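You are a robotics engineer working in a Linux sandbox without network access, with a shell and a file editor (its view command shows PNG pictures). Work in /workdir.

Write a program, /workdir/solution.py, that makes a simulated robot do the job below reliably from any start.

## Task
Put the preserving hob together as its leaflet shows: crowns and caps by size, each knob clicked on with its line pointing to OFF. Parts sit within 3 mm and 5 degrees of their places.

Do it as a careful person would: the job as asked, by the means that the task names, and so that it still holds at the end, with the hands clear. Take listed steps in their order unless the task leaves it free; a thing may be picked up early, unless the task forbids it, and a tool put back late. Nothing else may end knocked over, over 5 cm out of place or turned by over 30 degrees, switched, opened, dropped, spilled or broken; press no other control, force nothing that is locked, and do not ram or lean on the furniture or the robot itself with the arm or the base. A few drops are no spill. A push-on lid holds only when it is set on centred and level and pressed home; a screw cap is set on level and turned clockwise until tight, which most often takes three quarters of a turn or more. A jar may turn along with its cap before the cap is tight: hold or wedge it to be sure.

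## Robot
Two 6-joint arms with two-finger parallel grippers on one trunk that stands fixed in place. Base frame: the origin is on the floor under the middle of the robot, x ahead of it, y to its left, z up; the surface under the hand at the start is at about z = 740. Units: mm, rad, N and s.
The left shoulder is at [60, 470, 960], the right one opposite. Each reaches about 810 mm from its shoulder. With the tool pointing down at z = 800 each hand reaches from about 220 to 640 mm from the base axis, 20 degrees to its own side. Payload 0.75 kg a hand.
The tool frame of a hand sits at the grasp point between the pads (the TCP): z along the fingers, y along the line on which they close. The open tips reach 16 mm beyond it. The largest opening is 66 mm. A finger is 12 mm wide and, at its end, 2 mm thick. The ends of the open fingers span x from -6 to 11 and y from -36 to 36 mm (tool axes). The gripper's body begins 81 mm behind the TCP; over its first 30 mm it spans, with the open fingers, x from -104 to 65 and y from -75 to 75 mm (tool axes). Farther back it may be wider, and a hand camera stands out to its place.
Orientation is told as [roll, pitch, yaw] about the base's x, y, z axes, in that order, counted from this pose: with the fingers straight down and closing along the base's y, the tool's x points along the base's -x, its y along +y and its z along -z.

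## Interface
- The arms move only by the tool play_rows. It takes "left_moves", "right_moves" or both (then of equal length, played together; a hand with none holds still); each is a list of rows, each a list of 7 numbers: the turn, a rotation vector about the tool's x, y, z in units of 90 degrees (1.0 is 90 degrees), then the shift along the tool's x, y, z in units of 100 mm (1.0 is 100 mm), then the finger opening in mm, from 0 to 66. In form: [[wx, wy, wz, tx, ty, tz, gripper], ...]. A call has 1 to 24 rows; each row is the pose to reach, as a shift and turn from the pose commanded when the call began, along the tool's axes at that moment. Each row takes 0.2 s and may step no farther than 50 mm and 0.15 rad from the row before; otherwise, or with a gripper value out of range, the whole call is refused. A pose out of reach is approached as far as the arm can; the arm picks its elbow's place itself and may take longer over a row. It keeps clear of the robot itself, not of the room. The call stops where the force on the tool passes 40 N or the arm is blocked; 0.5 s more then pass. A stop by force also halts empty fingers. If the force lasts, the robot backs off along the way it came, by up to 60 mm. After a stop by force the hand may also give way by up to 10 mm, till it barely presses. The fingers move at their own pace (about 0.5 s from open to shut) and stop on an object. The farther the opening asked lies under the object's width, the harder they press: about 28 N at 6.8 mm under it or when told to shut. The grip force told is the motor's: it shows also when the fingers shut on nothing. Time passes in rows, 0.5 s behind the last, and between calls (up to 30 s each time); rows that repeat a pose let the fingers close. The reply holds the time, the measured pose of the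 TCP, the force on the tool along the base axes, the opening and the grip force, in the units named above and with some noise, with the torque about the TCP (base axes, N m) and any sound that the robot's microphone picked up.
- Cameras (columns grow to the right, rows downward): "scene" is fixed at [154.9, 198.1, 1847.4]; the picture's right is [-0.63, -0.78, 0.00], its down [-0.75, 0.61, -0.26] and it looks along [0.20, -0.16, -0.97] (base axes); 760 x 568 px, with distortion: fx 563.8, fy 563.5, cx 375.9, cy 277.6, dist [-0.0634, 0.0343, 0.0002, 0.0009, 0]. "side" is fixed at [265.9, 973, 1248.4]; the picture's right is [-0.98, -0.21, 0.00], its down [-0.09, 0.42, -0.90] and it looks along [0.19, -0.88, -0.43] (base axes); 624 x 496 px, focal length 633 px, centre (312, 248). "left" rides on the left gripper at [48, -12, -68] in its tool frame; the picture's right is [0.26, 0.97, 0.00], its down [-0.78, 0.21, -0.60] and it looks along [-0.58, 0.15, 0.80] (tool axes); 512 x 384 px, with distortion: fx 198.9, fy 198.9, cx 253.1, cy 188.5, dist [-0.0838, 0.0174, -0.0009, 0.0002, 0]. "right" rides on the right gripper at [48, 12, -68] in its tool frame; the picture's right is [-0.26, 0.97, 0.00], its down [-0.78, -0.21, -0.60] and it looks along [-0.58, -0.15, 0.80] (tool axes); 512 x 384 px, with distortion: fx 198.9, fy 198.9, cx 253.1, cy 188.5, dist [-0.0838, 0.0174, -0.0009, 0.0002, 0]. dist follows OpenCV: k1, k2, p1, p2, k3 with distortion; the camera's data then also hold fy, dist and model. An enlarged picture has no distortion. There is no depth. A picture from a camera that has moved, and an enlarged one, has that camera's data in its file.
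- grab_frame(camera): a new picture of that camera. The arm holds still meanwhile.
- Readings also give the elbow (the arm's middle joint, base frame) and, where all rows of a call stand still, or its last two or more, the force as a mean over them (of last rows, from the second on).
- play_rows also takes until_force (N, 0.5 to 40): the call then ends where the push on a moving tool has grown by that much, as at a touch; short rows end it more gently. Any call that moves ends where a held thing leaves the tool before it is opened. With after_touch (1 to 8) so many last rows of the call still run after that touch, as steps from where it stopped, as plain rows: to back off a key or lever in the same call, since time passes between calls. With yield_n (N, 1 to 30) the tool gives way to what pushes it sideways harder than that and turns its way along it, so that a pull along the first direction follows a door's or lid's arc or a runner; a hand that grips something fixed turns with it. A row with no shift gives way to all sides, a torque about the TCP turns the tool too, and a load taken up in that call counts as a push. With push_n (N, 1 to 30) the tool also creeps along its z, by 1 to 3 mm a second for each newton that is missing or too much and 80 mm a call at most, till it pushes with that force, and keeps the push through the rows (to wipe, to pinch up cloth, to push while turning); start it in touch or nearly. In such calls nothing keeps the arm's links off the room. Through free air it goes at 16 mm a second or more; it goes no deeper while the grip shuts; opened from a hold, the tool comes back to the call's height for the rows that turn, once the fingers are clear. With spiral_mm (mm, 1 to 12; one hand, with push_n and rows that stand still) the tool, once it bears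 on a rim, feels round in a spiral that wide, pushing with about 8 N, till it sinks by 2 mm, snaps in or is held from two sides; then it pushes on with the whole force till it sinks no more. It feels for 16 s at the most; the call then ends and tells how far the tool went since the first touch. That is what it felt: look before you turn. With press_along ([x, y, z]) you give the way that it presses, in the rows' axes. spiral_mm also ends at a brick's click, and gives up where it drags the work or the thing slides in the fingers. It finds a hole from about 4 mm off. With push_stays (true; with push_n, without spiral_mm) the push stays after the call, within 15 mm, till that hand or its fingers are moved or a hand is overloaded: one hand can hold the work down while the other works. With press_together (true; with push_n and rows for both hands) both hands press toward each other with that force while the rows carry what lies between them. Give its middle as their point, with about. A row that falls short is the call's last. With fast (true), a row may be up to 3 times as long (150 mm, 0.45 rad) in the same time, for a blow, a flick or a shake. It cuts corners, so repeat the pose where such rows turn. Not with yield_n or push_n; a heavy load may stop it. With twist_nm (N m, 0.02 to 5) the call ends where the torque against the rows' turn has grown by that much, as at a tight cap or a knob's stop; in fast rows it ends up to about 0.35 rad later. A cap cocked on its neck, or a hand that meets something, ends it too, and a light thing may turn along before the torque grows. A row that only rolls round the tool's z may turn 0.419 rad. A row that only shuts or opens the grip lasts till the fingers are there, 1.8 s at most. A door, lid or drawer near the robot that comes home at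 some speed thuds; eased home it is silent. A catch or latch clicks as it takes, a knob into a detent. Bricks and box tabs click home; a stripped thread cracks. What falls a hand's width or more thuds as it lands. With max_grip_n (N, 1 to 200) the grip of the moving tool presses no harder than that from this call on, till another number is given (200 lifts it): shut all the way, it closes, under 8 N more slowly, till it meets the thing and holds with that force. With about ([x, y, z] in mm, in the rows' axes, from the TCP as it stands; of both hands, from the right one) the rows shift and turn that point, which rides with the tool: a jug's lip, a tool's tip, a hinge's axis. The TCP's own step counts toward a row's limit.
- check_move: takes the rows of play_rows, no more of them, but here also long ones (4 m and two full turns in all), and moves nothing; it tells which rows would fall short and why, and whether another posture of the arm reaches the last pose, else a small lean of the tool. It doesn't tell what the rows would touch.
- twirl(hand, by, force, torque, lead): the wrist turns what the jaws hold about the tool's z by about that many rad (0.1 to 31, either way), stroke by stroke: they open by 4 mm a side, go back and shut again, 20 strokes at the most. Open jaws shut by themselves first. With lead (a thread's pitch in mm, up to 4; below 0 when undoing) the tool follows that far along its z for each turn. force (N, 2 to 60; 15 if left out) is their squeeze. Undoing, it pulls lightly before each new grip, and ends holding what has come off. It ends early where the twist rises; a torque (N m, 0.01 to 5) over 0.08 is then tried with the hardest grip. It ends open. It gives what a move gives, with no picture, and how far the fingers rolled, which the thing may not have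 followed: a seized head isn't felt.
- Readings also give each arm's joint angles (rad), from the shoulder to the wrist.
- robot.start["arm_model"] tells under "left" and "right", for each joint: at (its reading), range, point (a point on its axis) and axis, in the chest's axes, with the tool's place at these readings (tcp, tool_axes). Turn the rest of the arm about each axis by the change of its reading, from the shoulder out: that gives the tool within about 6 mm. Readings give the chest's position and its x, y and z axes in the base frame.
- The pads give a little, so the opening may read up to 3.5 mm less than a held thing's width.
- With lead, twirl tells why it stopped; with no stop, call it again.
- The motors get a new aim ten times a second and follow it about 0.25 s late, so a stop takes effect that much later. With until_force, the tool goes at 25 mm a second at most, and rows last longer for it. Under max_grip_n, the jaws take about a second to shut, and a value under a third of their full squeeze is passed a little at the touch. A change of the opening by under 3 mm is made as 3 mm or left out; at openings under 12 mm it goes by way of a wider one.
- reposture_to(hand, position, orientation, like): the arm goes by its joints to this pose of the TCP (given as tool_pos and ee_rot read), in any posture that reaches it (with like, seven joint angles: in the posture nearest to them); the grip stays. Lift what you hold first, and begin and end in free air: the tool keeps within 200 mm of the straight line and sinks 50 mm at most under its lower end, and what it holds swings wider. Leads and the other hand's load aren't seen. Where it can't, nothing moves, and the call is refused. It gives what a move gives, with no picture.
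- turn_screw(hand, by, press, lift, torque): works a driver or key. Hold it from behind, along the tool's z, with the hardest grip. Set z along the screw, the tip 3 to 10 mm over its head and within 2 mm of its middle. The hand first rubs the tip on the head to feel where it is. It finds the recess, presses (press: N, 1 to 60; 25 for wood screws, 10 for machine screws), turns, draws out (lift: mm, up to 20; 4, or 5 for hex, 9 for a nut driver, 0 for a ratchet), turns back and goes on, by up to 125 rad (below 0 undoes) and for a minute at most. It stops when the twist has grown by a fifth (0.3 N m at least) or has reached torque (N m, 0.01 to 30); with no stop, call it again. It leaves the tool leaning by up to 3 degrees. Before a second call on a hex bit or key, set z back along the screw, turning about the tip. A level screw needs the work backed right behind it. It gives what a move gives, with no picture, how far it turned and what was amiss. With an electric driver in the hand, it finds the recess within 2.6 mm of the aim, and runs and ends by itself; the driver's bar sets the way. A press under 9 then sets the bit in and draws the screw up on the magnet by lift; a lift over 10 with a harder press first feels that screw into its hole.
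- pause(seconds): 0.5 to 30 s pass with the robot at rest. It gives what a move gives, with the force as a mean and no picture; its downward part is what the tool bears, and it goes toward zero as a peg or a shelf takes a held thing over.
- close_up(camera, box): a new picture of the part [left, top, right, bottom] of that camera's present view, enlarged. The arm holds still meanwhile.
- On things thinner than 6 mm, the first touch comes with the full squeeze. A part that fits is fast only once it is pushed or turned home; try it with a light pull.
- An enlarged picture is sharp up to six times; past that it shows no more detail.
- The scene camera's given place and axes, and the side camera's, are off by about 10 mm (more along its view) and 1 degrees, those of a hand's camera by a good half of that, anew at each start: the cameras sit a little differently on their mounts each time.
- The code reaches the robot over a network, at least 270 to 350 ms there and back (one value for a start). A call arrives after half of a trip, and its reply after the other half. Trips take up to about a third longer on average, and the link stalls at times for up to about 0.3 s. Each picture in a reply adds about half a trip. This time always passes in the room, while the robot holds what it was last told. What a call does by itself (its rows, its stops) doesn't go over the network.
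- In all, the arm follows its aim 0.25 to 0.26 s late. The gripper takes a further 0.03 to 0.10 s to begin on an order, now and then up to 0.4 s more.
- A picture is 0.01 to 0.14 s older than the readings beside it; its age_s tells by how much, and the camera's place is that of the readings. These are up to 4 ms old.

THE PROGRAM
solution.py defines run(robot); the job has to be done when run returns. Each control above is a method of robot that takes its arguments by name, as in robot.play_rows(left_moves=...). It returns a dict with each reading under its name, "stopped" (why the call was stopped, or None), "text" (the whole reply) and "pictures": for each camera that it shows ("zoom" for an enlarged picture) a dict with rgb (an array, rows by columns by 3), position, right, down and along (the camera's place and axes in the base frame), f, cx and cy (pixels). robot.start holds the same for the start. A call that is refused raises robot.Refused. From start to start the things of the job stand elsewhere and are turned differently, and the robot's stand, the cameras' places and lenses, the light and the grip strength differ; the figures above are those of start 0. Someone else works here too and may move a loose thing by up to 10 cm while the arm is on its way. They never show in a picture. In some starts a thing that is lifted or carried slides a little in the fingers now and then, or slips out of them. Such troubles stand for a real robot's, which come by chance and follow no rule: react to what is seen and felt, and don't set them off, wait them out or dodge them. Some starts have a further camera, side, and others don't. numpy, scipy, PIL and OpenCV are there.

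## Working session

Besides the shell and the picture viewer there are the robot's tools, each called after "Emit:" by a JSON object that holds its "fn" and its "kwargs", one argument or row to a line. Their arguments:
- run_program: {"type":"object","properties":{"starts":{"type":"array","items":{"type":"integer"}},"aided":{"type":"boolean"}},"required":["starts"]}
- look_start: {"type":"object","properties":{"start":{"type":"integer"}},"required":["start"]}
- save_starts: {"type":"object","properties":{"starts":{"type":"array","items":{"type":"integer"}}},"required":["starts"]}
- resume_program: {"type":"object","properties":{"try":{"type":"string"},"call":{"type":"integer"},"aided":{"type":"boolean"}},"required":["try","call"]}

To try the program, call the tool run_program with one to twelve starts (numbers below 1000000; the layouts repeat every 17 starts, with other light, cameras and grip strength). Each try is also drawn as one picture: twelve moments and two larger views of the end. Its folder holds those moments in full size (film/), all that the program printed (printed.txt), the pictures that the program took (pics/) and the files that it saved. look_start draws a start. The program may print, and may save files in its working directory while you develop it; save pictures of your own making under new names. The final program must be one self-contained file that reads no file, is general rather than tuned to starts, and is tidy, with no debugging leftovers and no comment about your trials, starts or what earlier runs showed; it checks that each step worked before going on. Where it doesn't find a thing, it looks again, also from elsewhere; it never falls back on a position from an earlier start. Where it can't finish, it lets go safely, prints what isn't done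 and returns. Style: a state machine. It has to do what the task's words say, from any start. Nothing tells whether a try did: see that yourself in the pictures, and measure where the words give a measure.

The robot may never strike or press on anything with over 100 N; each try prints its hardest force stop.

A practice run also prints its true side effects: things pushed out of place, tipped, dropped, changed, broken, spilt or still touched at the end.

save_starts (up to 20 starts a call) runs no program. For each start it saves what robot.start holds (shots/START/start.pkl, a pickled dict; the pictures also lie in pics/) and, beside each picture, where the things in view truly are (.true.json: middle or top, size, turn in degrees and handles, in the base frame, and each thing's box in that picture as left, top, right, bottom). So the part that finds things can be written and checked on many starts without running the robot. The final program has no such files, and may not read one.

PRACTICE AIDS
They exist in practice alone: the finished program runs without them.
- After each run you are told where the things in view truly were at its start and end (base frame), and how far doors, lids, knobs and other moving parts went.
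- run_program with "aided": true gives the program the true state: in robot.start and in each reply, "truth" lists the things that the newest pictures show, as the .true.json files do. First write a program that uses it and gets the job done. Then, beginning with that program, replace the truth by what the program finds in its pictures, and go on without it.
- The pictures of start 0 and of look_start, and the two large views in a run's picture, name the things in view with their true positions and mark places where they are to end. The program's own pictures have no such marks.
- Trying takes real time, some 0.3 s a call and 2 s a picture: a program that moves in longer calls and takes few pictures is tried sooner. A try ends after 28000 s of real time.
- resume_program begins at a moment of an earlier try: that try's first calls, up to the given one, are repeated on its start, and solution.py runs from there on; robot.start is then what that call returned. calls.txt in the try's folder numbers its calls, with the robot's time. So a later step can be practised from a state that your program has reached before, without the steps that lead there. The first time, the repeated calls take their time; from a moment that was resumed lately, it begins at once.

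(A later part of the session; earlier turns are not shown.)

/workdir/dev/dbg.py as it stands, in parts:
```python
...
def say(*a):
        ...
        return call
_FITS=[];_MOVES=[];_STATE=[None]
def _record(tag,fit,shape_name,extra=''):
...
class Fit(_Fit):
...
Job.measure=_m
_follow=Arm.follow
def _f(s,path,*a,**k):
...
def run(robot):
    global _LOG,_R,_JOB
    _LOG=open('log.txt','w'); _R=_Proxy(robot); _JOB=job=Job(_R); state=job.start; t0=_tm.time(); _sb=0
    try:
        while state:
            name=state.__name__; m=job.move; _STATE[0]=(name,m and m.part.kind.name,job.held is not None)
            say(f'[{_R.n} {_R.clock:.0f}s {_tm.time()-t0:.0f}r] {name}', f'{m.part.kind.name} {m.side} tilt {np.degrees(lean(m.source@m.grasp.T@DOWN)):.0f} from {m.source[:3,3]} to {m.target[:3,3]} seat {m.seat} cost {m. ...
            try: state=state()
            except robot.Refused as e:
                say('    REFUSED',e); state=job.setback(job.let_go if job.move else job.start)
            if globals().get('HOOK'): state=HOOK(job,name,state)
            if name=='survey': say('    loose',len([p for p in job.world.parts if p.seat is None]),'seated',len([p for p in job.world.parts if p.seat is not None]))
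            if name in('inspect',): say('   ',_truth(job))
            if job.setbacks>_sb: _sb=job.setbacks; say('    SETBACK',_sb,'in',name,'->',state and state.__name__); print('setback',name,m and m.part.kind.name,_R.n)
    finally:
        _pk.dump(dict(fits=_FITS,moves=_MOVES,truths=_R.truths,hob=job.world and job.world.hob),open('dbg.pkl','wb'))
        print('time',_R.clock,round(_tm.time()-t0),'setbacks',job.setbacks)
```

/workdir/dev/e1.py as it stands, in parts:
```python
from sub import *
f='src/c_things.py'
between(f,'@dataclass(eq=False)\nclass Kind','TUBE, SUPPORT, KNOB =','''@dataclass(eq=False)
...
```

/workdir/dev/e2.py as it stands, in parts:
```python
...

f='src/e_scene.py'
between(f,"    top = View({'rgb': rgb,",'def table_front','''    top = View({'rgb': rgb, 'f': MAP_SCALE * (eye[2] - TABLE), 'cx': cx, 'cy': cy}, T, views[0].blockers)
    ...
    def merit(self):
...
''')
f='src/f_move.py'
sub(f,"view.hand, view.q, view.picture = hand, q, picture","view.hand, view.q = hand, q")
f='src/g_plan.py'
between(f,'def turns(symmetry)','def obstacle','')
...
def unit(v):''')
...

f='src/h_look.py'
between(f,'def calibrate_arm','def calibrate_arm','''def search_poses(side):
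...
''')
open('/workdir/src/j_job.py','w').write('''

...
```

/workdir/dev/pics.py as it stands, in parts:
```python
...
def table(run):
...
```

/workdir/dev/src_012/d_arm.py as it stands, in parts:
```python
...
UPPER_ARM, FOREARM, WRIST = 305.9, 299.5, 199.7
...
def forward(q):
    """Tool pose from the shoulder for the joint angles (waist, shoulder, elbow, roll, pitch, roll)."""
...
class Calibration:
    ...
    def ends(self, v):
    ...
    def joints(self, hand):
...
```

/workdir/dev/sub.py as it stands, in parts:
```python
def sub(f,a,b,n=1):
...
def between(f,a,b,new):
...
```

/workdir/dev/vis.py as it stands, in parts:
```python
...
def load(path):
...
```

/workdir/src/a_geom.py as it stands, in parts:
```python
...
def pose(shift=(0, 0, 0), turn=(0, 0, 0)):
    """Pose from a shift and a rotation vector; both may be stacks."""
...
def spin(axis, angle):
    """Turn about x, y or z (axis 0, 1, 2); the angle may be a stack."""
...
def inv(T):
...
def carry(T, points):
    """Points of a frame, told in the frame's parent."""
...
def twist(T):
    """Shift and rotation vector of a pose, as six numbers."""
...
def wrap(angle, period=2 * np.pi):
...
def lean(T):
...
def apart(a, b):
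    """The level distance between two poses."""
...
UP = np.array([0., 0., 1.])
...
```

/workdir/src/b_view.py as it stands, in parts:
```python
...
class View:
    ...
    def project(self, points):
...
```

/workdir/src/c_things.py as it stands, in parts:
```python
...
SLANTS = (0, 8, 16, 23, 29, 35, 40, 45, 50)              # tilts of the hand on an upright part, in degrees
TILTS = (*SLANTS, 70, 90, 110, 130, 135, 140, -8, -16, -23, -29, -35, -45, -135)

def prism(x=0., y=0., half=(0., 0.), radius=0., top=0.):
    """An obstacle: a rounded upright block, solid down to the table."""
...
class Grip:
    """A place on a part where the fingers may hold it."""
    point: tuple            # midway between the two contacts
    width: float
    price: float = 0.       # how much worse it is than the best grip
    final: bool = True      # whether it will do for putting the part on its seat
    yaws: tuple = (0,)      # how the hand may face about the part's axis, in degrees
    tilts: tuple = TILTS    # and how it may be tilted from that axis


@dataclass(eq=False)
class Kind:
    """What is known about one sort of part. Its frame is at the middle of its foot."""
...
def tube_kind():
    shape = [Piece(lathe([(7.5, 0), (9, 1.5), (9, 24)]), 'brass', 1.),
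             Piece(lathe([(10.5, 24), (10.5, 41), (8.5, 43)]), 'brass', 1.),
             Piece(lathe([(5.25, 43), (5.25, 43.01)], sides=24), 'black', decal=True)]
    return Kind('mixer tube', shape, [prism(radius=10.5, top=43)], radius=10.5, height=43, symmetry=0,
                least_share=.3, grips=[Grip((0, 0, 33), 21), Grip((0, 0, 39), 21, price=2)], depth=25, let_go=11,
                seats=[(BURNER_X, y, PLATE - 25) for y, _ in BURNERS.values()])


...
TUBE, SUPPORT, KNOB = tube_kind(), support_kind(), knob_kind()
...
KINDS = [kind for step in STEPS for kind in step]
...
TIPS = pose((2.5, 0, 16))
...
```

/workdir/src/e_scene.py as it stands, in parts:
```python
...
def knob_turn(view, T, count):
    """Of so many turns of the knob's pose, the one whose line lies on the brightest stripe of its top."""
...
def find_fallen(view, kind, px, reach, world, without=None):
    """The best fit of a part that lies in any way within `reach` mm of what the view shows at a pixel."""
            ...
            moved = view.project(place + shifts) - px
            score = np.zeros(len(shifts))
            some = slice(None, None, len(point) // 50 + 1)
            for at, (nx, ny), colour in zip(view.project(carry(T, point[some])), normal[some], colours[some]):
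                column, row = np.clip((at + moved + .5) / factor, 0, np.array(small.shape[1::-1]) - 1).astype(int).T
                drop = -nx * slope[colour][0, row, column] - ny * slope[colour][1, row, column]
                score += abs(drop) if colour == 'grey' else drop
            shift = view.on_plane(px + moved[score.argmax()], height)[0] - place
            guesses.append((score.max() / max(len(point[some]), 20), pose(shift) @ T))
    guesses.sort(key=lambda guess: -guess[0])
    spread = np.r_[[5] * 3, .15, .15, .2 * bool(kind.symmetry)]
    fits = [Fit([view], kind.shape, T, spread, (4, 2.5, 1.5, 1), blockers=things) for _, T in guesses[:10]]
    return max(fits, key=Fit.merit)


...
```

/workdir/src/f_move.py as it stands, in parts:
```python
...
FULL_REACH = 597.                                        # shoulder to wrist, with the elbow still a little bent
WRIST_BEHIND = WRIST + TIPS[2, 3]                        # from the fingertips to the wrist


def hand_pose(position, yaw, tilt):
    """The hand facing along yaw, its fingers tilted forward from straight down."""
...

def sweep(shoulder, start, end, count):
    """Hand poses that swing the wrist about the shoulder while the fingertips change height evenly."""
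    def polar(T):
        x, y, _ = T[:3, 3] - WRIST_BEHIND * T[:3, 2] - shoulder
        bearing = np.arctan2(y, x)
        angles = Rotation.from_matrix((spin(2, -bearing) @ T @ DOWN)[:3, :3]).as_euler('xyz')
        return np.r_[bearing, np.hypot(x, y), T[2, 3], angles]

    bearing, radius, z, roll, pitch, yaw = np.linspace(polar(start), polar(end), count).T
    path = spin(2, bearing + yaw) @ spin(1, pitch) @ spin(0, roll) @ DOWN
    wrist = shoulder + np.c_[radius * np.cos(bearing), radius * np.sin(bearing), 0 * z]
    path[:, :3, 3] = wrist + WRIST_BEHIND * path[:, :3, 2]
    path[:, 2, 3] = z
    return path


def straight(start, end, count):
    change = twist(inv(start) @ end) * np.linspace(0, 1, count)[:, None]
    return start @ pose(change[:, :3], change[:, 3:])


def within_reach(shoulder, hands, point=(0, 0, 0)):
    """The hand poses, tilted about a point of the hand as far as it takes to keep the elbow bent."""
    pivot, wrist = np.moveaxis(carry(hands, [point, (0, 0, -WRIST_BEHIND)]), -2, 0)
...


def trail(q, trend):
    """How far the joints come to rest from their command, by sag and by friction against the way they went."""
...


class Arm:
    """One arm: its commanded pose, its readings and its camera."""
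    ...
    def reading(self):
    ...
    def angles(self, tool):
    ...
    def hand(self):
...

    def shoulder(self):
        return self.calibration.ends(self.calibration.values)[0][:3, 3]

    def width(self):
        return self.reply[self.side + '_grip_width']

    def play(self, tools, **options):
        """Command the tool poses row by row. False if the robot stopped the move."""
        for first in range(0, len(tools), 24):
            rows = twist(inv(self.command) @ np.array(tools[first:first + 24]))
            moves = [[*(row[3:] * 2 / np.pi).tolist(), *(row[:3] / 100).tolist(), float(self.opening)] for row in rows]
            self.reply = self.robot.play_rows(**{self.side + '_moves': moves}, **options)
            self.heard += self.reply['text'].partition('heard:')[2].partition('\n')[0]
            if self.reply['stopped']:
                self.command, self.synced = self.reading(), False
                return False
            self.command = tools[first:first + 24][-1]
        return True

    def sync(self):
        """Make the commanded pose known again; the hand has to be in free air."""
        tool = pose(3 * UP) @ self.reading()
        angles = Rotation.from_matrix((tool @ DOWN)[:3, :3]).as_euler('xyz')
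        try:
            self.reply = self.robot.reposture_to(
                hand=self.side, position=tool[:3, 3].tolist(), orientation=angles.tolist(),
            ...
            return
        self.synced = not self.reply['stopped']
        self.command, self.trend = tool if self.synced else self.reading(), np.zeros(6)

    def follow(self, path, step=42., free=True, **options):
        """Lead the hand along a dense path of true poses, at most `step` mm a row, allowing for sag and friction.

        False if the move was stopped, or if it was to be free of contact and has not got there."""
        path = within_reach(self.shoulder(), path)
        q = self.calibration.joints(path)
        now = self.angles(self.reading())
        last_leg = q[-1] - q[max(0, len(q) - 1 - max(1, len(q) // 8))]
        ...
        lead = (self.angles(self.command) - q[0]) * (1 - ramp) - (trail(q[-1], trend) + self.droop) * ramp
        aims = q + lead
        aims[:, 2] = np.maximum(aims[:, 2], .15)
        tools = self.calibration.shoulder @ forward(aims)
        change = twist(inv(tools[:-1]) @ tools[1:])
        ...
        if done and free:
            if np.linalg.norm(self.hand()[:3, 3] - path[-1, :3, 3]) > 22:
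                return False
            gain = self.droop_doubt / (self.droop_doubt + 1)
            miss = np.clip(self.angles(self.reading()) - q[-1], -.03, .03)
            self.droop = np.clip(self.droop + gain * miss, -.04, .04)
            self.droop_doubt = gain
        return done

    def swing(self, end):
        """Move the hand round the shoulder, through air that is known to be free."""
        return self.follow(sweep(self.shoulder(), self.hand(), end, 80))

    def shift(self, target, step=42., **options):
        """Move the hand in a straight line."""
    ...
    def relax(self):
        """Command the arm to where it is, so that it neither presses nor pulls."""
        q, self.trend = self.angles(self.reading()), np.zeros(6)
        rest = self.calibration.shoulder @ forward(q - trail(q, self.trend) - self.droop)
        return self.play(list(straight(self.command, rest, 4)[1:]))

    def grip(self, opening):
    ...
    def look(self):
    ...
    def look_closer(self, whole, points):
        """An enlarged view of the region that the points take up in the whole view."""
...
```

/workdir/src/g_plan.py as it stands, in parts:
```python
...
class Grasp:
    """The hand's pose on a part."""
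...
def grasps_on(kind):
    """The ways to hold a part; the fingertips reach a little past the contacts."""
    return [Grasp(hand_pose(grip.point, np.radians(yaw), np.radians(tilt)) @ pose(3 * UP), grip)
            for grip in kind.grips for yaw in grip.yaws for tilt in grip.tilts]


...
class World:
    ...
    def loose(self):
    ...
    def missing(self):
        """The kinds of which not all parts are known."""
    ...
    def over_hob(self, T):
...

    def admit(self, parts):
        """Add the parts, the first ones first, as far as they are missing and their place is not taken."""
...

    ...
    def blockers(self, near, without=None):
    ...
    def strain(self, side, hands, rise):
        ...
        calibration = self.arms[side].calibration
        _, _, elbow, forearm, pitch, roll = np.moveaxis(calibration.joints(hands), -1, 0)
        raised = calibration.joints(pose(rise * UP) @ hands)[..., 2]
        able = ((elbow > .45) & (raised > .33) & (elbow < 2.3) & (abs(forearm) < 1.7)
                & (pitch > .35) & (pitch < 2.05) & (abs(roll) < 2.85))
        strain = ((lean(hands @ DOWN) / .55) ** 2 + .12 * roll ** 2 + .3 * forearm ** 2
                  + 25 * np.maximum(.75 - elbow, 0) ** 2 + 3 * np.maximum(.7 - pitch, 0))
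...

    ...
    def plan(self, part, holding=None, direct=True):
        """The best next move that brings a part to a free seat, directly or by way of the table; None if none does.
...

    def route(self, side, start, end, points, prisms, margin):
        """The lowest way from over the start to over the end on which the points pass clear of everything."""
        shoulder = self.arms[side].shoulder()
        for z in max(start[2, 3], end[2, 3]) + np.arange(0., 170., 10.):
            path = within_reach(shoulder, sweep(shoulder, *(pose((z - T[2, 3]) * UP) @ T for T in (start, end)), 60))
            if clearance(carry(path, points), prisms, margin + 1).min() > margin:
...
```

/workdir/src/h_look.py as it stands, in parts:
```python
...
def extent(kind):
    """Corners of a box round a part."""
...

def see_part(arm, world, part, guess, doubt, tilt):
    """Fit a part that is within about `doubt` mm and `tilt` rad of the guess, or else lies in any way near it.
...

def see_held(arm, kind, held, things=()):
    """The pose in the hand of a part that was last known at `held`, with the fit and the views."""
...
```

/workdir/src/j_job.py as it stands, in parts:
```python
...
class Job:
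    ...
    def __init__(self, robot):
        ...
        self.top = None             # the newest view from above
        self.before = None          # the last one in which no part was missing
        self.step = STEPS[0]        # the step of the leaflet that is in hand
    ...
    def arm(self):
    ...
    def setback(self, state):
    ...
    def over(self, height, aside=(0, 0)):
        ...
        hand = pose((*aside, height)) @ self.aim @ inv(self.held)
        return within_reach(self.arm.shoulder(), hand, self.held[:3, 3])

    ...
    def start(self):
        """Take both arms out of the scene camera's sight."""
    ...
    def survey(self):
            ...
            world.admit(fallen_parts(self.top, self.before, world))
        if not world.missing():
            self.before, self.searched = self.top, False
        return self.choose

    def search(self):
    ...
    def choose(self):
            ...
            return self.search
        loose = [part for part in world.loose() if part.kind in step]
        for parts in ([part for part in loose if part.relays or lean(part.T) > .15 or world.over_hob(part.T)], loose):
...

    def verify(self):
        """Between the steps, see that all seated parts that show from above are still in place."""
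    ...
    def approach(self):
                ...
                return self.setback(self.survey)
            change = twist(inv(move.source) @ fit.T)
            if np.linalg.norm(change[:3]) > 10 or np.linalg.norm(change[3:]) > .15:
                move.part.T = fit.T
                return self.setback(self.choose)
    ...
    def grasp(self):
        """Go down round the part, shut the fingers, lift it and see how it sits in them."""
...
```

```bash
cd /workdir/runs; grep -B7 -A16 "SETBACK" 013_start5/log.txt | cut -c1-200; echo ======; grep -B7 -A14 "SETBACK" 013_start10/log.txt | cut -c1-200;  echo ======; grep -B7 -A8 "SETBACK" 013_start13/log.txt | cut -c1-200
```

```text
      mv 346 d [ -0.7   0.7 -18.6] miss [-0.  -1.4  0.7  0.2 -0.2 -0.4] F [3.8 0.5 3.2] w 66.0 
      mv 348 d [ 0.3  1.1 20.4] miss [-1.1 -1.5 -3.1 -0.1  0.1 -0.2] F [ 8.1  1.8 -6.2] w 57.4 
    held #57 pic351 large crown share 0.89 n 169 x [-0.3 -0.  -0.9  0.1 -0.1 -0.1] doubt [0.1 0.1 0.1 0.5 0.2 1.6] w 57.4 lean 0.4
[350 506s 304r] transport 
    STOP 351 play_rows stopped in row 6 (right hand): the held thing left the tool; the commanded pose is now the measured one
      mv 351 d [ 0.  0. 75.] miss [-3.1  0.9 -1.2  0.1  0.3  0.2] F [-8.1 -2.1 -1.1] w 0.0 
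[351 509s 305r] mishap 
    SETBACK 1 in mishap -> let_go
[351 509s 305r] let_go 
      mv 353 d [ 0. -0. 35.] miss [ 2.4  0.9 16.2  0.3 -1.5  0.1] F [ 4.8  1.9 -4.1] w 66.0 
[353 514s 306r] survey 
      mv 355 d [ 0.  -0.  93.8] miss [ -0.8   0.4 -13.3  -0.3   1.4   0.1] F [-1.2 -0.8 -6.2] w 66.0 
      mv 356 d [-608.5   70.6   13.3] miss [-0.3  0.5 -1.5 -0.   0.3 -0.1] F [0.5 8.3 1.5] w 66.0 
    loose 10 seated 5
[363 522s 316r] choose 
[363 522s 316r] approach large crown right tilt 16 from [ 660.7 -284.   740. ] to [312.3 116.4 740. ] seat None cost 5.6
      mv 364 d [621.8 -84.3   0. ] miss [-1.2  2.2  0.1 -0.2  0.1 -0.1] F [-6.9 -1.1 -0.8] w 66.0 
      mv 365 d [   1.2   -2.2 -170.6] miss [-3.3 -1.  -3.2  0.   0.5 -0. ] F [-7.2 -1.4  2.5] w 66.0 
    stand #58 pic368 large crown share 0.87 n 170 x [-0.4  0.3  1.2  0.  -0.  -0. ] doubt [0.1 0.1 0.2 0.3 0.2 0. ] lean 0.1
      mv 368 d [  2.9   1.2 -23.6] miss [ 1.9 -1.1  2.1  0.1 -0.5 -0. ] F [-0.1 -0.4  3.5] w 66.0 
    stand #59 pic371 large crown share 0.86 n 169 x [-0.  -0.1 -0.2 -0.   0.  -0. ] doubt [0.1 0.1 0.1 0.3 0.2 0. ] lean 0.1
[370 538s 321r] grasp 
      mv 371 d [ -1.9   1.1 -16.3] miss [-0.  -1.8 -0.5 -0.   0.2 -0. ] F [-8.1 -2.7  2.4] w 66.0 
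      mv 372 d [0.  1.8 0.5] miss [ 0.3  0.3 -0.4 -0.3 -0.2 -0.1] F [10.8  1.8 -4.8] w 66.0 
--
      mv 409 d [  0.4  -0.8 -17. ] miss [ 0.1 -0.1  0.8  0.2 -0.3 -0.1] F [-4.   5.5  3. ] w 66.0 
      mv 411 d [-0.5  0.5 19.4] miss [ 0.4  2.2 -2.3  0.3  0.3 -0.1] F [-0.1 -1.6 -6.9] w 55.5 
    held #65 pic414 large crown share 0.89 n 152 x [ 0.1 -0.2 -0.1 -0.3  0.  -0.1] doubt [0.1 0.1 0.1 0.4 0.3 1.6] w 55.5 lean 0.2
[413 601s 355r] transport 
    STOP 414 play_rows stopped in row 4 (left hand): the held thing left the tool; the commanded pose is now the measured one
      mv 414 d [ 0.   0.  73.4] miss [ 0.5 -0.4 -9.2 -0.3 -0.2  0. ] F [0.7 0.3 0.3] w 0.0 
[414 604s 356r] mishap 
    SETBACK 2 in mishap -> let_go
[414 604s 356r] let_go 
      mv 416 d [ 0. -0. 35.] miss [ 1.8 -2.6  7.6 -1.4 -0.9  0. ] F [ 1.2 -2.4 -4.5] w 66.0 
[416 608s 357r] survey 
      mv 418 d [  0.    0.  107.1] miss [-1.2  0.8 -6.4  0.9  0.6 -0. ] F [ 0.1 -0.5 -4.9] w 66.0 
      mv 419 d [-273.1   81.7    6.4] miss [ 1.6  0.1 -0.2  0.3  0.   0.1] F [ 2.1 -7.6  1.9] w 66.0 
    loose 10 seated 5
[426 615s 365r] choose 
[426 615s 365r] approach large crown left tilt 0 from [314.8 118.  740. ] to [534.8 192.  788. ] seat 0 cost 0.7
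      mv 427 d [273.2 -82.1   0. ] miss [-2.6 -2.1 -2.5 -0.  -0.1  0.1] F [-6.6  7.6 -2.6] w 66.0 
      mv 428 d [   2.6    2.1 -169.3] miss [ 1.4 -2.6  3.1 -0.3 -0.2 -0.2] F [-1.9 -1.8  4. ] w 66.0 
    stand #66 pic431 large crown share 0.89 n 168 x [ 0.8 -0.1  0.7 -0.1 -0.2 -0. ] doubt [0.1 0.2 0.2 0.4 0.3 0. ] lean 0.2
      mv 431 d [ -1.3   1.9 -30.3] miss [-1.5 -0.1  0.3  0.2  0.4  0.1] F [-1.3  0.6  2.5] w 66.0 
    stand #67 pic434 large crown share 0.92 n 174 x [-0.2  0.   0.   0.  -0.   0. ] doubt [0.1 0.1 0.1 0.3 0.3 0. ] lean 0.3
[433 628s 369r] grasp 
      mv 434 d [  1.5   0.3 -14.2] miss [-0.1 -0.3 -0.2 -0.1 -0.1 -0.1] F [ 0.  -1.6  3.2] w 66.0 
      mv 435 d [  0.1   0.3 -17.4] miss [-0.3  1.1 -0.1 -0.  -0.  -0.2] F [-0.8 -0.7  3.7] w 66.0 
======
[326 452s 287r] approach small crown right tilt 8 from [ 651.5 -272.4  740. ] to [392.2 -23.5 740. ] seat None cost 5.5
      mv 327 d [611.8 -71.3   0. ] miss [ 1.   1.7 -8.  -0.4  0.8  0.2] F [-8.5 -1.7 -4. ] w 58.0 
      mv 328 d [  -1.    -1.7 -164.9] miss [-1.2 -0.7  8.9  0.4 -1.1 -0.3] F [1.9 0.5 4. ] w 58.0 
    stand #50 pic331 small crown share 0.90 n 119 x [-0.7  0.4  1.2 -0.  -0.2  0. ] doubt [0.2 0.1 0.3 0.4 0.3 0. ] lean 0.2
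      mv 331 d [  0.3   0.8 -35.6] miss [-1.4 -0.3  2.1  0.3 -0.1  0.2] F [-4.5 -1.1  3. ] w 58.0 
    fallen? small crown [246.2 136.4] 30 share 0.20 n 12 at [ 681.2 -283.7  761.2] lean 89
    stand #51 pic335 small crown share 0.12 n 7 x [-0.2 -0.3  0.  -0.3 -1.  -0. ] doubt [1.8 1.7 1.7 2.6 1.9 0. ] lean 88.2
    SETBACK 1 in approach -> survey
[334 468s 293r] survey 
      mv 335 d [  0.   -0.  196.7] miss [-0.2 -0.8 -7.6 -0.4  0.7  0. ] F [4.8 2.2 1.4] w 58.0 
      mv 336 d [-609.5   73.2    7.6] miss [-0.6  4.3  6.1  0.2  0.2 -0.5] F [-1.6  7.3  2.5] w 58.0 
    loose 10 seated 5
[345 477s 303r] choose 
[345 477s 304r] approach small crown right tilt 29 from [ 749.5 -301.6  740. ] to [392.2 -23.5 740. ] seat None cost 8.1
      mv 346 d [ 711.6 -105.6    0. ] miss [-0.8  0.8 -0.7 -0.2 -0.   0.5] F [3.9 1.  3.3] w 58.0 
      mv 347 d [   0.8   -0.8 -177.4] miss [ 3.4  0.6  4.2  0.1 -0.2 -0.3] F [-5.8 -1.6  3.1] w 58.0 
    stand #52 pic350 small crown share 0.88 n 118 x [-0.8  0.8  1.3 -0.1 -0.1  0. ] doubt [0.2 0.1 0.2 0.3 0.3 0. ] lean 0.1
      mv 350 d [ -4.4   0.  -30.8] miss [-2.1 -0.   1.4 -0.  -0.2  0.2] F [4.5 0.9 3.6] w 58.0 
    stand #53 pic353 small crown share 0.95 n 128 x [-0.2 -0.2 -0.3 -0.1 -0.   0. ] doubt [0.2 0.1 0.2 0.3 0.2 0. ] lean 0.2
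[352 494s 308r] grasp 
      mv 353 d [  2.   -0.1 -15.6] miss [-1.8  0.9 -1.   0.1  0.  -0.2] F [-12.8  -3.8   2.6] w 58.0 
      mv 354 d [ 1.8 -0.9  1. ] miss [-1.7  1.3 -3.   0.1  0.1 -0. ] F [-6.8 -1.4  1.7] w 58.0 
--
    stand #122 pic734 pan support share 0.84 n 330 x [ 0.   0.   0.3 -0.   0.2  0.1] doubt [0.1 0.1 0.1 0.1 0.1 0.1] lean 0.2
[733 1003s 592r] grasp 
      mv 734 d [ -0.7   0.2 -14.1] miss [-1.1 -0.9 -0.3 -0.2  0.2 -0. ] F [-7.4 -0.7  3.8] w 23.0 
      mv 735 d [  1.1   0.9 -13.8] miss [ 0.3 -0.4 -0.4 -0.1  0.2  0.3] F [-6.4 -0.8  4. ] w 23.0 
    STOP 737 play_rows stopped in row 7 (left hand): the held thing left the tool; the commanded pose is now the measured one
      mv 737 d [-0.6  0.4 30.4] miss [ 0.7 -0.9  0.9 -0.2 -0.3  0.2] F [-1.3 -0.5  1.3] w 0.0 
[737 1010s 594r] mishap 
    SETBACK 2 in mishap -> let_go
[737 1010s 594r] let_go 
      mv 739 d [ 0. -0. 35.] miss [ 2.7  0.4  6.1 -0.  -1.   0.2] F [-0.4 -1.2 -5.9] w 23.0 
[739 1014s 595r] survey 
      mv 741 d [  0.   -0.  128.1] miss [-1.3 -0.6 -5.1 -0.3  0.7 -0.4] F [ 0.  -0.6 -4.9] w 23.0 
      mv 742 d [-474.2 -201.7    5.1] miss [-0.2  1.2  1.7 -0.4 -0.2  0.2] F [ 0.7 -7.6  2.1] w 23.0 
    loose 4 seated 11
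[751 1022s 604r] choose 
[751 1022s 605r] approach pan support left tilt 35 from [521.4 383.5 740. ] to [ 429.6 -179.2  740. ] seat None cost 13.6
      mv 752 d [476.  207.9   0. ] miss [ 0.6  0.7 -5.8  0.1  0.5 -0.3] F [-9.6 -3.2 -2.8] w 23.0 
      mv 753 d [  -0.6   -0.7 -140.9] miss [ 1.2  1.6  2.5  0.3 -0.4  0.2] F [ 1.3 -0.9  3.5] w 23.0 
    stand #123 pic756 pan support share 0.90 n 306 x [ 0.1 -0.2  1.7  0.1  0.1 -0.1] doubt [0.1 0.1 0.1 0.1 0.1 0.1] lean 0.1
      mv 756 d [ -1.4  -1.8 -28.8] miss [ 1.  -0.4  1.  -0.2  0.1  0.1] F [1.5 1.  4.1] w 23.0 
    stand #124 pic759 pan support share 0.83 n 329 x [-0.  -0.2 -0.2 -0.1  0.1  0. ] doubt [0.1 0.  0.1 0.1 0.1 0.1] lean 0.2
[758 1037s 609r] grasp 
======
[214 296s 197r] review 
[214 296s 197r] choose 
[214 296s 198r] approach medium crown right tilt 16 from [ 492.2 -194.8  740. ] to [536.9 -50.  788. ] seat 0 cost 2.4
      mv 215 d [453.2   0.2   0. ] miss [ 2.4  1.5  1.   0.4 -0.3  0. ] F [2.1 1.8 3.7] w 65.9 
      mv 216 d [  -2.4   -1.5 -176.7] miss [-1.7 -1.8  2.6  0.2 -0.5  0.1] F [1.4 0.2 3.1] w 65.9 
    fallen? medium crown [254.1 147.9] 30 share 0.32 n 63 at [ 549.5 -201.1  765.8] lean 95
    stand #27 pic220 medium crown share 0.15 n 30 x [-0.6 -0.8  0.1 -1.9  1.2 -0. ] doubt [1.7 0.3 0.5 0.6 0.4 0. ] lean 96.7
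    SETBACK 1 in approach -> survey
[219 310s 202r] survey 
      mv 220 d [  0.    0.  169.4] miss [ -2.1  -2.7 -12.9  -0.7   1.4   0. ] F [-5.6 -3.2 -5.7] w 65.9 
      mv 221 d [-447.9    0.    12.9] miss [ 1.1  0.1  3.8 -1.1 -0.2  0.1] F [0.2 7.6 2.3] w 65.9 
    loose 12 seated 3
[231 319s 213r] choose 
[231 319s 215r] approach medium crown right tilt 16 from [ 550.4 -214.2  740. ] to [536.9 -50.  788. ] seat 0 cost 2.3
      mv 232 d [510.  -13.9   0. ] miss [-2.1  2.  -1.  -0.2  0.1  0.4] F [-12.7  -4.7  -4.1] w 65.9 
      mv 233 d [   2.1   -2.  -174.8] miss [ 3.1 -1.2  1.2 -0.   0.   0.1] F [0.4 2.3 3.4] w 65.9 
```

```bash
cd /workdir/dev; python3 - <<'E'
from lib import *
np.set_printoptions(precision=3)
for r in ('013_start11','013_start5'):
  M=pickle.load(open(f'/workdir/runs/{r}/dbg.pkl','rb'))['moves']
  for side in('left','right'):
    d=np.array([np.delete(m['joints'],2)-m['q'] for m in M if m['side']==side]); q=np.array([m['q'] for m in M if m['side']==side])
    print(side,d.mean(0),d.std(0),q.min(0),q.max(0))
E
```

```text
left [ 1.155  1.373  0.198 -0.015  0.     0.802] [0.411 0.001 0.001 0.139 0.001 0.722] [-1.64  -1.637  0.293 -0.69   0.523 -2.537] [ 0.239 -0.271  1.938  0.632  2.196  2.599]
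right [-0.     1.373  0.199  0.    -0.001 -0.001] [0.001 0.001 0.003 0.001 0.002 0.001] [ 0.342 -1.748  0.239 -0.77   0.626 -2.291] [ 1.645 -0.277  1.955  0.758  2.104  2.06 ]
left [ 1.549  1.373  0.198  0.043  0.    -0.012] [0.691 0.001 0.002 0.222 0.002 1.618] [-1.664 -1.641  0.283 -0.281  0.483 -2.102] [-0.028 -0.293  2.041  0.403  1.775  2.363]
right [-0.     1.373  0.199 -0.     0.    -0.001] [0.001 0.001 0.002 0.001 0.002 0.001] [ 0.246 -1.717  0.346 -0.482  0.624 -1.974] [ 1.648 -0.324  1.985  0.496  1.796  1.789]
```

```bash
cd /workdir/dev; cat > e4.py <<'E'
from sub import *
# ---- moving
between('src/f_move.py','def sweep(shoulder','def straight(','')
between('src/f_move.py','def within_reach(','def trail(','')
sub('src/f_move.py','''WRIST_BEHIND = WRIST + TIPS[2, 3]                        # from the fingertips to the wrist
''','''WRIST_BEHIND = WRIST + TIPS[2, 3]                        # from the fingertips to the wrist
JOINT_RANGE = np.array([(-3, -3, .15, -3, .1, -3.02), (3, -.16, 2.85, 3, 2.17, 3.02)])
''')
sub('src/f_move.py','''    def shoulder(self):
        return self.calibration.ends(self.calibration.values)[0][:3, 3]

    def width(self):
        return self.reply[self.side + '_grip_width']
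''','''    def width(self):
        return self.reply[self.side + '_grip_width']

    def within_reach(self, hands, point=(0, 0, 0)):
        """The hand poses, tilted about a point of the hand to keep the elbow bent and the wrist off its stop."""
        pivot, wrist = np.moveaxis(carry(hands, [point, (0, 0, -WRIST_BEHIND)]), -2, 0)
        inward, back = self.calibration.ends(self.calibration.values)[0][:3, 3] - pivot, wrist - pivot
        tilted = lambda angle: pose(pivot, unit(np.cross(back, inward)) * angle[..., None]) @ pose(-pivot) @ hands
        a, b = np.linalg.norm(inward, axis=-1), np.linalg.norm(back, axis=-1)
        widest = np.arccos(np.clip((a * a + b * b - FULL_REACH ** 2) / (2 * a * b), -1, 1))
        angle = np.maximum(np.arccos(np.clip((inward * back).sum(-1) / (a * b), -1, 1)) - widest, 0)
        for _ in range(4):
            angle = angle + .4 * np.maximum(self.calibration.joints(tilted(angle))[..., 4] - 2.1, 0)
        return tilted(angle)

    def sweep(self, start, end):
        """Hand poses on which the joints turn evenly, but that the fingertips change their height evenly."""
        q = self.calibration.joints(self.within_reach(np.array([start, end])))
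        path = self.calibration.hand(np.linspace(*q, 70))
        path[:, 2, 3] = np.linspace(start[2, 3], end[2, 3], len(path))
        return self.within_reach(path)
''')
sub('src/f_move.py','''        tool = pose(3 * UP) @ self.reading()
''','''        q, self.trend = self.angles(self.reading()), np.zeros(6)
        tool = self.calibration.shoulder @ forward(np.clip(q - trail(q, self.trend), *JOINT_RANGE))
''')
sub('src/f_move.py','''        self.command, self.trend = tool if self.synced else self.reading(), np.zeros(6)
''','''        self.command = tool if self.synced else self.reading()
        self.droop, self.droop_doubt = np.zeros(6), 1.
''')
sub('src/f_move.py','''        path = within_reach(self.shoulder(), path)
        q = self.calibration.joints(path)
''','''        path = self.within_reach(path)
        q = np.unwrap(self.calibration.joints(path), axis=0)
''')
sub('src/f_move.py','''        aims = q + lead
        aims[:, 2] = np.maximum(aims[:, 2], .15)
''','''        aims = np.clip(q + lead, *JOINT_RANGE)
''')
sub('src/f_move.py','''            if np.linalg.norm(self.hand()[:3, 3] - path[-1, :3, 3]) > 22:
                return False
            gain = self.droop_doubt / (self.droop_doubt + 1)
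            miss = np.clip(self.angles(self.reading()) - q[-1], -.03, .03)
            self.droop = np.clip(self.droop + gain * miss, -.04, .04)
            self.droop_doubt = gain
        return done
''','''            done = np.linalg.norm(self.hand()[:3, 3] - path[-1, :3, 3]) < 22
            gain = self.droop_doubt = self.droop_doubt / (self.droop_doubt + 1)
            miss = np.clip(self.angles(self.reading()) - q[-1], -.03, .03)
            self.droop = np.clip(self.droop + gain * miss, -.06, .06)
            self.synced &= done and abs(self.droop).max() < .035
        return done
''')
sub('src/f_move.py','self.follow(sweep(self.shoulder(), self.hand(), end, 80))','self.follow(self.sweep(self.hand(), end))')
# ---- planning
sub('src/g_plan.py','''        shoulder = self.arms[side].shoulder()
        for z''','''        for z''')
sub('src/g_plan.py','''within_reach(shoulder, sweep(shoulder, *(pose((z - T[2, 3]) * UP) @ T for T in (start, end)), 60))''',
'''self.arms[side].sweep(*(pose((z - T[2, 3]) * UP) @ T for T in (start, end)))''')
sub('src/g_plan.py','''        _, _, elbow, forearm, pitch, roll = np.moveaxis(calibration.joints(hands), -1, 0)
        raised = calibration.joints(pose(rise * UP) @ hands)[..., 2]
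        able = ((elbow > .45) & (raised > .33) & (elbow < 2.3) & (abs(forearm) < 1.7)
                & (pitch > .35) & (pitch < 2.05) & (abs(roll) < 2.85))
''','''        _, shoulder, elbow, forearm, pitch, roll = calibration.joints(hands).T
        _, _, raised_elbow, _, _, raised_roll = calibration.joints(pose(rise * UP) @ hands).T
        able = ((shoulder < -.2) & (elbow > .45) & (raised_elbow > .33) & (elbow < 2.3) & (abs(forearm) < 1.7)
                & (pitch > .35) & (pitch < 2.05) & (abs(roll) < 2.85)
                & (abs(roll + (raised_roll - roll) * 150 / rise) < 2.95))
''')
sub('src/g_plan.py','''    return [Grasp(hand_pose(grip.point, np.radians(yaw), np.radians(tilt)) @ pose(3 * UP), grip)
            for grip''','''    return [Grasp(pose(grip.point, (np.radians(grip.roll), 0, 0))
                  @ hand_pose((0, 0, 0), np.radians(yaw), np.radians(tilt)) @ pose(3 * UP), grip)
            for grip''')
sub('src/c_things.py','''TILTS = (*SLANTS, 70, 90, 110, 130, 135, 140, -8, -16, -23, -29, -35, -45, -135)''',
'''TILTS = (*SLANTS, 70, 90, 110, 130, 135, 140, -8, -16, -23, -29, -35, -45, -70, -90, -110, -135)''')
sub('src/c_things.py','''    tilts: tuple = TILTS    # and how it may be tilted from that axis
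''','''    tilts: tuple = TILTS    # and how it may be tilted from that axis
    roll: float = 0.        # 90 where the fingers close along that axis
''')
sub('src/c_things.py','''    return Kind('mixer tube', shape, [prism(radius=10.5, top=43)], radius=10.5, height=43, symmetry=0,
                least_share=.3, grips=[Grip((0, 0, 33), 21), Grip((0, 0, 39), 21, price=2)], depth=25, let_go=11,
''','''    grips = [Grip((0, 0, 33), 21), Grip((0, 0, 39), 21, price=2),
             Grip((0, 0, 21.5), 43, price=6, final=False, yaws=(0, 180), tilts=(0,), roll=90)]
    return Kind('mixer tube', shape, [prism(radius=10.5, top=43)], radius=10.5, height=43, symmetry=0,
                least_share=.3, grips=grips, depth=25, let_go=11,
''')
sub('src/j_job.py','within_reach(self.arm.shoulder(), hand, self.held[:3, 3])','self.arm.within_reach(hand, self.held[:3, 3])')
E
python3 e4.py && python3 t18.py | cut -c1-200 | sed 's/np.float64//g' && python3 t7.py
```

```text
0 {40: (3.8), 45: (2.9), 50: (2.5), 70: (1.1), 90: (1.1), -45: (3.9), -70: (1.9), -90: (1.7)} ((6.272597806852
30 {40: (3.9), 45: (3.0), 50: (2.5), 70: (1.2), 90: (1.2), 110: (2.4), -45: (3.8), -70: (1.8), -90: (1.4)} (np
60 {45: (3.2), 50: (2.7), 70: (1.6), 90: (1.4), -45: (4.0), -70: (2.1), -90: (1.2)} ((6.575055872172991), 1)
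90 {70: (2.5), 90: (1.6), 110: (2.1), 130: (3.8), 135: (4.3), 140: (4.8), -70: (2.7), -90: (1.0), -110: (1.3),
120 {-90: (0.9), -110: (1.3), -135: (3.3)} ((11.07829915588064), None)
150 {-90: (0.9), -110: (1.3)} ((11.073585410209457), None)
180 {90: (1.7), 110: (2.2), 130: (3.8), 135: (4.3), 140: (4.8), -90: (1.0), -110: (1.3), -135: (3.3)} ((11.152
210 {90: (1.4), 110: (2.0), 130: (3.8), 135: (4.3), 140: (4.8), -90: (1.2), -110: (1.4), -135: (3.4)} ((11.275
240 {90: (1.2), 110: (2.3), 130: (3.9), 135: (4.5), 140: (5.1), -90: (1.4), -110: (1.8), -135: (3.6)} ((11.103
270 {40: (3.8), 45: (2.9), 50: (2.5), 70: (1.1), 90: (1.1), 110: (3.1), -45: (3.8), -70: (1.9), -90: (1.7), -1
300 {70: (1.0), 90: (1.1), -90: (2.1)} ((10.93291753627539), None)
330 {70: (1.0), 90: (1.1)} ((10.929899023283358), None)
('left', 1) {23: (2.0), 29: (1.6), 35: (2.2), 40: (2.8), 45: (3.4), 50: (4.0), -23: (2.7), -29: (2.4), -35: (2
('right', 1) {29: (1.8), 35: (2.2), 40: (2.7), 45: (3.5), 50: (4.1), -29: (2.7), -35: (2.8), -45: (3.7)}
[(array([311. , -23.5, 750.5]), (0.5907350256125822)), (array([311. ,  19.5, 750.5]), (0.5907350256125822)), (array([312.25,  -7.38, 750.5 ]), (0.5260521443964254))]
0 [503.  60.] 15 21 15.4 tuL0(0|81) tuR16(1|71) tuL16(1|67) crR16(2|64) crR>8(4|67) crL0(1|71) crR>0(4|104) crL16(2|67) caR16(3|69) caR>0(6|103) caL0(2|71) caR>8(7|86) caL16(2|66) suL16(2|69) suL0(2|96) suL>0(6|169) suR23(3|69) knR0(0|80) knL0(1|128) knR>8(3|82) knL0(0|77)
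1 [503.  10.] 15 19 13.0 tuL8(1|72) tuL23(3|58) tuL>8(4|104) tuR8(1|72) crR8(1|70) crR29(3|65) crR>29(6|70) crL8(1|82) caR8(2|70) caR29(5|64) caR>16(8|77) caL8(2|81) suL0(2|74) suL29(3|61) suL>0(5|151) suR16(2|88) knL0(0|84) knR0(0|106) knR16(2|59)
2 [553.  10.] 15 19 17.3 tuL16(1|72) tuR29(3|59) tuL35(5|63) crR23(3|80) crR>16(5|83) crL16(2|72) crR40(6|63) caR16(3|59) caR40(7|63) caR>16(8|83) caL16(3|70) suL16(2|81) suL>0(5|126) suR16(2|70) suL40(6|52) knR0(0|78) knR>0(3|73) knL0(0|70) knR29(4|57)
3 [553.  60.] 15 21 12.7 tuL8(1|68) tuL29(3|74) tuL>8(5|85) tuR29(2|76) crR29(3|68) crR>8(7|66) crL29(3|73) crR>29(7|61) crL8(1|68) caR29(4|75) caR>0(8|130) caL29(4|72) caR>0(8|130) caL23(3|75) suL8(2|80) suL29(3|67) suR45(7|62) knL0(0|106) knR8(1|67) knR>0(4|72) knL8(1|63)
4 [503.  10.] 15 18 13.8 tuL8(1|83) tuR8(1|72) tuL23(3|58) crR8(1|70) crR29(4|65) crR>16(4|77) crL8(1|82) caR8(2|70) caR29(5|64) caR>0(7|112) caL8(2|81) suL0(2|74) suL29(4|61) suL>0(5|151) suR16(2|88) knR0(0|76) knL16(1|73) knR16(2|62)
5 [503.  60.] 15 21 12.8 tuL0(1|81) tuL16(2|67) tuL>8(4|87) tuR16(1|71) crR16(2|64) crR>0(4|133) crL16(2|67) crR>16(6|64) crL0(1|80) caR16(3|69) caR>8(7|126) caL16(2|66) caR>0(8|143) caL23(3|78) suL0(2|96) suL16(2|69) suL>16(7|68) suR16(2|72) knL0(0|121) knR0(1|80) knL0(1|80)
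6 [503. -40.] 15 21 15.1 tuL16(1|82) tuL>0(3|121) tuR8(1|90) tuL>0(4|127) tuR23(2|78) crR0(1|71) crR23(2|76) crR>0(5|95) crL16(1|77) caR0(2|69) caR23(4|72) caR>8(7|122) caL16(3|77) suL8(2|65) suL>0(5|146) suR8(2|76) suL>16(7|62) suR23(2|71) knR0(0|126) knL0(1|82) knR8(1|83)
7 [553.  10.] 15 20 17.5 tuL16(1|72) tuL>0(4|124) tuR23(2|74) tuL35(6|61) crR16(2|56) crR>16(5|80) crL16(2|72) crR45(7|67) caR16(3|59) caR40(7|63) caR>16(8|65) caL16(3|70) suL16(3|81) suL>0(5|131) suR16(2|70) suL45(7|54) knR0(0|73) knR>0(3|73) knL0(0|70) knR29(3|60)
8 [503. 110.] 15 18 13.9 tuL0(0|99) tuL8(1|69) tuL29(4|62) crR29(3|68) crR>8(4|89) crL8(1|69) crR>16(5|67) crL0(1|68) caL23(4|61) caR23(4|60) caR>8(6|93) caL8(2|67) suL8(1|80) suL0(2|113) suL35(6|55) knL0(0|99) knL0(0|104) knL23(2|71)
9 [503.  10.] 15 19 14.3 tuL8(1|83) tuL23(3|58) tuL>0(3|90) tuR8(1|72) crR8(1|70) crR29(4|65) crR>0(4|77) crL8(1|82) caR8(2|70) caR29(5|65) caR>0(7|76) caL8(2|81) suL0(2|74) suL29(3|61) suL>0(6|169) suR23(3|70) knR8(0|85) knL8(1|77) knR16(2|59)
10 [553. 110.] 15 19 13.0 tuL8(1|88) tuL23(2|82) tuL40(6|60) crR>8(5|69) crL8(1|87) crR35(5|62) crR>8(6|70) crL23(2|81) caR35(6|64) caR>0(7|84) caL8(2|86) caR>0(7|69) caL23(3|81) suL0(2|76) suL16(2|66) suL50(10|47) knL0(1|124) knL0(1|78) knR23(3|66)
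11 [553. 110.] 15 19 14.4 tuL8(1|88) tuL23(2|82) tuL40(6|60) crR35(5|62) crR>16(6|85) crL23(2|81) crR>29(8|53) crL16(1|80) caR35(6|64) caR>0(7|108) caL16(3|80) caR>0(7|101) caL23(3|81) suL0(2|81) suL16(2|66) suL50(9|47) knL0(0|111) knL8(0|90) knR23(2|69)
12 [553.  10.] 15 19 15.3 tuL16(1|72) tuL>0(4|123) tuR23(2|84) tuL35(5|63) crR23(2|80) crR40(6|63) crR>8(6|67) crL23(2|66) caR16(3|59) caR40(7|63) caR>0(8|136) caL23(4|66) suL16(2|81) suL>0(6|128) suR23(3|66) suL40(6|52) knR0(0|78) knL0(1|86) knL23(2|61)
13 [503.  60.] 15 20 14.2 tuL0(0|81) tuL16(2|67) tuL40(8|59) crR16(2|64) crR>0(5|78) crL16(2|67) crR>16(5|74) crL0(1|76) caR16(3|69) caR>0(6|107) caL0(2|76) caR>0(7|107) caL16(2|66) suL0(2|96) suL23(2|70) suL>29(9|60) suR16(2|72) knL0(0|132) knR0(1|83) knL0(1|80)
14 [553.  10.] 15 18 15.8 tuL16(1|72) tuR16(2|61) tuL35(4|62) crR23(3|80) crR>8(4|84) crL16(1|72) crR40(6|63) caR16(3|59) caR40(7|63) caR>8(7|84) caL16(3|70) suL16(2|81) suL>0(5|93) suR16(2|70) suL40(6|52) knR0(0|78) knL0(1|91) knR29(4|60)
15 [553.  10.] 15 19 14.8 tuL16(1|72) tuR23(2|84) tuR40(6|63) crR23(3|80) crR>16(5|83) crL16(2|72) crR40(5|63) caR16(3|59) caR40(7|63) caR>0(8|66) caL16(3|70) suL16(2|81) suL>0(5|131) suR16(2|70) suL40(6|52) knL0(0|88) knR0(0|78) knR>0(5|104) knL23(2|61)
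16 [503. -40.] 15 19 11.6 tuR0(1|71) tuL16(1|82) tuR23(2|78) crR0(1|71) crR23(2|76) crR>0(4|74) crL16(2|81) caR0(2|69) caR23(4|72) caR>0(7|74) caL16(3|80) suL8(2|65) suL>0(5|128) suR8(2|76) suL>0(5|164) suR23(2|71) knL8(1|67) knR0(1|128) knR8(1|83)
```

```bash
cd /workdir/dev; cat > e5.py <<'E'
from sub import *
sub('src/e_scene.py','''            guesses.append((score.max() / max(len(point[some]), 20), pose(shift) @ T))
    guesses.sort(key=lambda guess: -guess[0])
    spread = np.r_[[5] * 3, .15, .15, .2 * bool(kind.symmetry)]
    fits = [Fit([view], kind.shape, T, spread, (4, 2.5, 1.5, 1), blockers=things) for _, T in guesses[:10]]
    return max(fits, key=Fit.merit)
''','''            guesses.append((score.max() / max(len(point[some]), 20), pose(shift) @ T, pose(place + shift)))
    guesses.sort(key=lambda guess: -guess[0])
    rocking = .15 if kind is KNOB else .02
    resting = max((Fit([view], kind.shape, T, np.r_[5, 5, .7, rocking, rocking, .2], (4, 2.5, 1.5, 1), pivot, things)
                   for _, T, pivot in guesses[:10]), key=Fit.merit)
    propped = Fit([view], kind.shape, resting.T, np.r_[[5] * 3, [.15] * 3], (4, 2.5, 1.5, 1), blockers=things)
    return propped if propped.merit() > 1.4 * resting.merit() else resting
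''')
between('src/h_look.py','def see_part(','def see_held(','''def turned_like(kind, T, other):
    """The pose T of a part, told with that one of its equal turns which is nearest to another pose."""
    m = inv(T) @ other
    angle = np.arctan2(m[1, 0] - m[0, 1], m[0, 0] + m[1, 1])
    return T @ spin(2, angle - (wrap(angle, 2 * np.pi / kind.symmetry) if kind.symmetry else 0))


def alike(a, b):
    """Whether two poses of a part are so close that one plan does for both."""
    change = twist(inv(a) @ b)
    return np.linalg.norm(change[:3]) < 10 and np.linalg.norm(change[3:]) < .15


def see_part(arm, world, part, guess, doubt, tilt):
    """Fit a part that is within about `doubt` mm and `tilt` rad of the guess, or else lies in any way near it.

    Gives the fit and the views."""
    kind, things, whole = part.kind, world.blockers(guess, part), arm.look()
    spread = np.r_[doubt, doubt, doubt / 2, tilt, tilt, .1 * bool(kind.symmetry)]
    fit = Fit([whole], kind.shape, guess, spread, (2 * doubt, doubt, 2, 1), blockers=things)
    close = arm.look_closer(whole, carry(fit.T, extent(kind)))
    fit = Fit([close], kind.shape, guess, spread, (2, 1, .6), blockers=things, begin=fit.T)
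    if fit.share < .65:
        found = find_fallen(whole, kind, whole.project(carry(guess, [kind.height / 2 * UP])[0]), 30, world, part).T
        found = turned_like(kind, found, guess)
        if not alike(found, guess):
            guess, spread = found, np.r_[3, 3, 3, .1, .1, .1 * bool(kind.symmetry)]
        closer = arm.look_closer(whole, carry(found, extent(kind)))
        other = Fit([closer], kind.shape, guess, spread, (3, 2, 1, .6), blockers=things, begin=found)
        if other.share > fit.share + .1:
            fit, close = other, closer
    if kind is TUBE and lean(fit.T) > 1:
        end_for_end = fit.T @ pose(kind.height * UP, (np.pi, 0, 0))
        fit = max(fit, Fit([close], kind.shape, end_for_end, spread, (3, 2, 1, .6), blockers=things), key=Fit.merit)
    if kind is KNOB and lean(fit.T) < 1:
        fit.T = knob_turn(close, fit.T, 2)
    return fit, [whole, close]


''')
sub('src/j_job.py','''            change = twist(inv(move.source) @ fit.T)
            if np.linalg.norm(change[:3]) > 10 or np.linalg.norm(change[3:]) > .15:
''','''            if not alike(move.source, fit.T):
''')
sub('src/j_job.py','''        if not world.missing():
            self.before, self.searched = self.top, False
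''','''        if not world.missing():
            self.searched = False
            self.before = self.before if any(map(world.astray, world.loose())) and self.before else self.top
''')
sub('src/j_job.py','''# the last one in which no part was missing''','''# the last one in which no part was missing or astray''')
between('src/j_job.py','''        loose = [part for part in world.loose() if part.kind in step]''','''    def verify(''','''        due = [part for part in world.loose() if part.kind in step]
        begun = [part for part in due if part.relays or world.astray(part)]
        self.move = world.best_move(begun) or world.best_move(due) or world.make_room(due)
        if self.move is None:
            self.searched, self.setbacks = False, self.setbacks + 4
            return self.setback(self.survey)
        self.tries = 0
        return self.approach

''')
sub('src/g_plan.py','''    def admit(''','''    def astray(self, part):
        """Whether a loose part is anything but upright on the table."""
        return lean(part.T) > .15 or self.over_hob(part.T)

    def admit(''')
sub('src/g_plan.py','''    def route(''','''    def best_move(self, parts):
        return min(filter(None, map(self.plan, parts)), key=lambda move: move.cost, default=None)

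    def make_room(self, stuck):
        """A move that sets aside the nearest part of a later step, for parts that cannot be reached or seated."""
        def distance(part):
            return min(0 if self.over_hob(part.T) and part.seat is None else apart(part.T, other.T) for other in stuck)

        later = [part for part in self.parts if stuck and KINDS.index(part.kind) > KINDS.index(stuck[0].kind)]
        near = [part for part in later if distance(part) < part.kind.radius + 70 and part.relays < 2
                and (part.seat is None or part.kind is not KNOB)]
        return next(filter(None, (self.plan(part, direct=False) for part in sorted(near, key=distance))), None)

    def route(''')
E
python3 e5.py
cat > drops.py <<'E'
MOST_SETBACKS=80
_rng=np.random.default_rng(int(_tm.time()*1000)%100000)
_dropped={}
def HOOK(job,name,state):
    if name=='grasp' and state==job.transport:
        k=job.kind.name.split()[-1]
        if _dropped.get(k,0)<2 and _rng.random()<.6 and job.move.part.relays==0:
            _dropped[k]=_dropped.get(k,0)+1
            arm=job.arm; up=_rng.uniform(5,35); tilt=_rng.uniform(-.5,.5)*(k!='support')
            say('    HARNESS drop',k,round(up),round(tilt,2))
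            arm.shift(pose(up*UP)@arm.hand()@spin(1,tilt),15)
            arm.grip(min(66,job.move.grasp.grip.width+12)); arm.shift(pose(25*UP)@arm.hand()); arm.grip(0)
            return job.mishap
    return state
E
python3 - <<'E'
s=open('/workdir/dev/dbg.py').read()
s=s.replace("hob=job.world and job.world.hob)","hob=job.world and job.world.hob,worlds=_WORLDS)")
s=s.replace("_FITS=[];","_WORLDS=[];_FITS=[];")
s=s.replace("""            try: state=state()""","""            if name=='choose': w=job.world; _WORLDS.append(dict(n=_R.n,hob=w.hob,leaflet=w.leaflet,front=w.front,parts=[(KINDS.index(p.kind),p.T,p.seat,p.relays) for p in w.parts],cal={k:a.calibration.values.copy() for k,a in job.arms.items()}))
            try: state=state()""")
s=s.replace("_follow=Arm.follow","""_sync=Arm.sync
def _s(s):
    h=s.hand(); d=s.droop.copy(); _sync(s); say('      sync',s.side,_R.n,s.synced,s.hand()[:3,3]-h[:3,3],d*1000)
Arm.sync=_s
_follow=Arm.follow""")
open('/workdir/dev/dbg.py','w').write(s)
E
python3 build.py dbg.py drops.py; cd ..; python3 -c "import solution"
```

```text
(no output)
```

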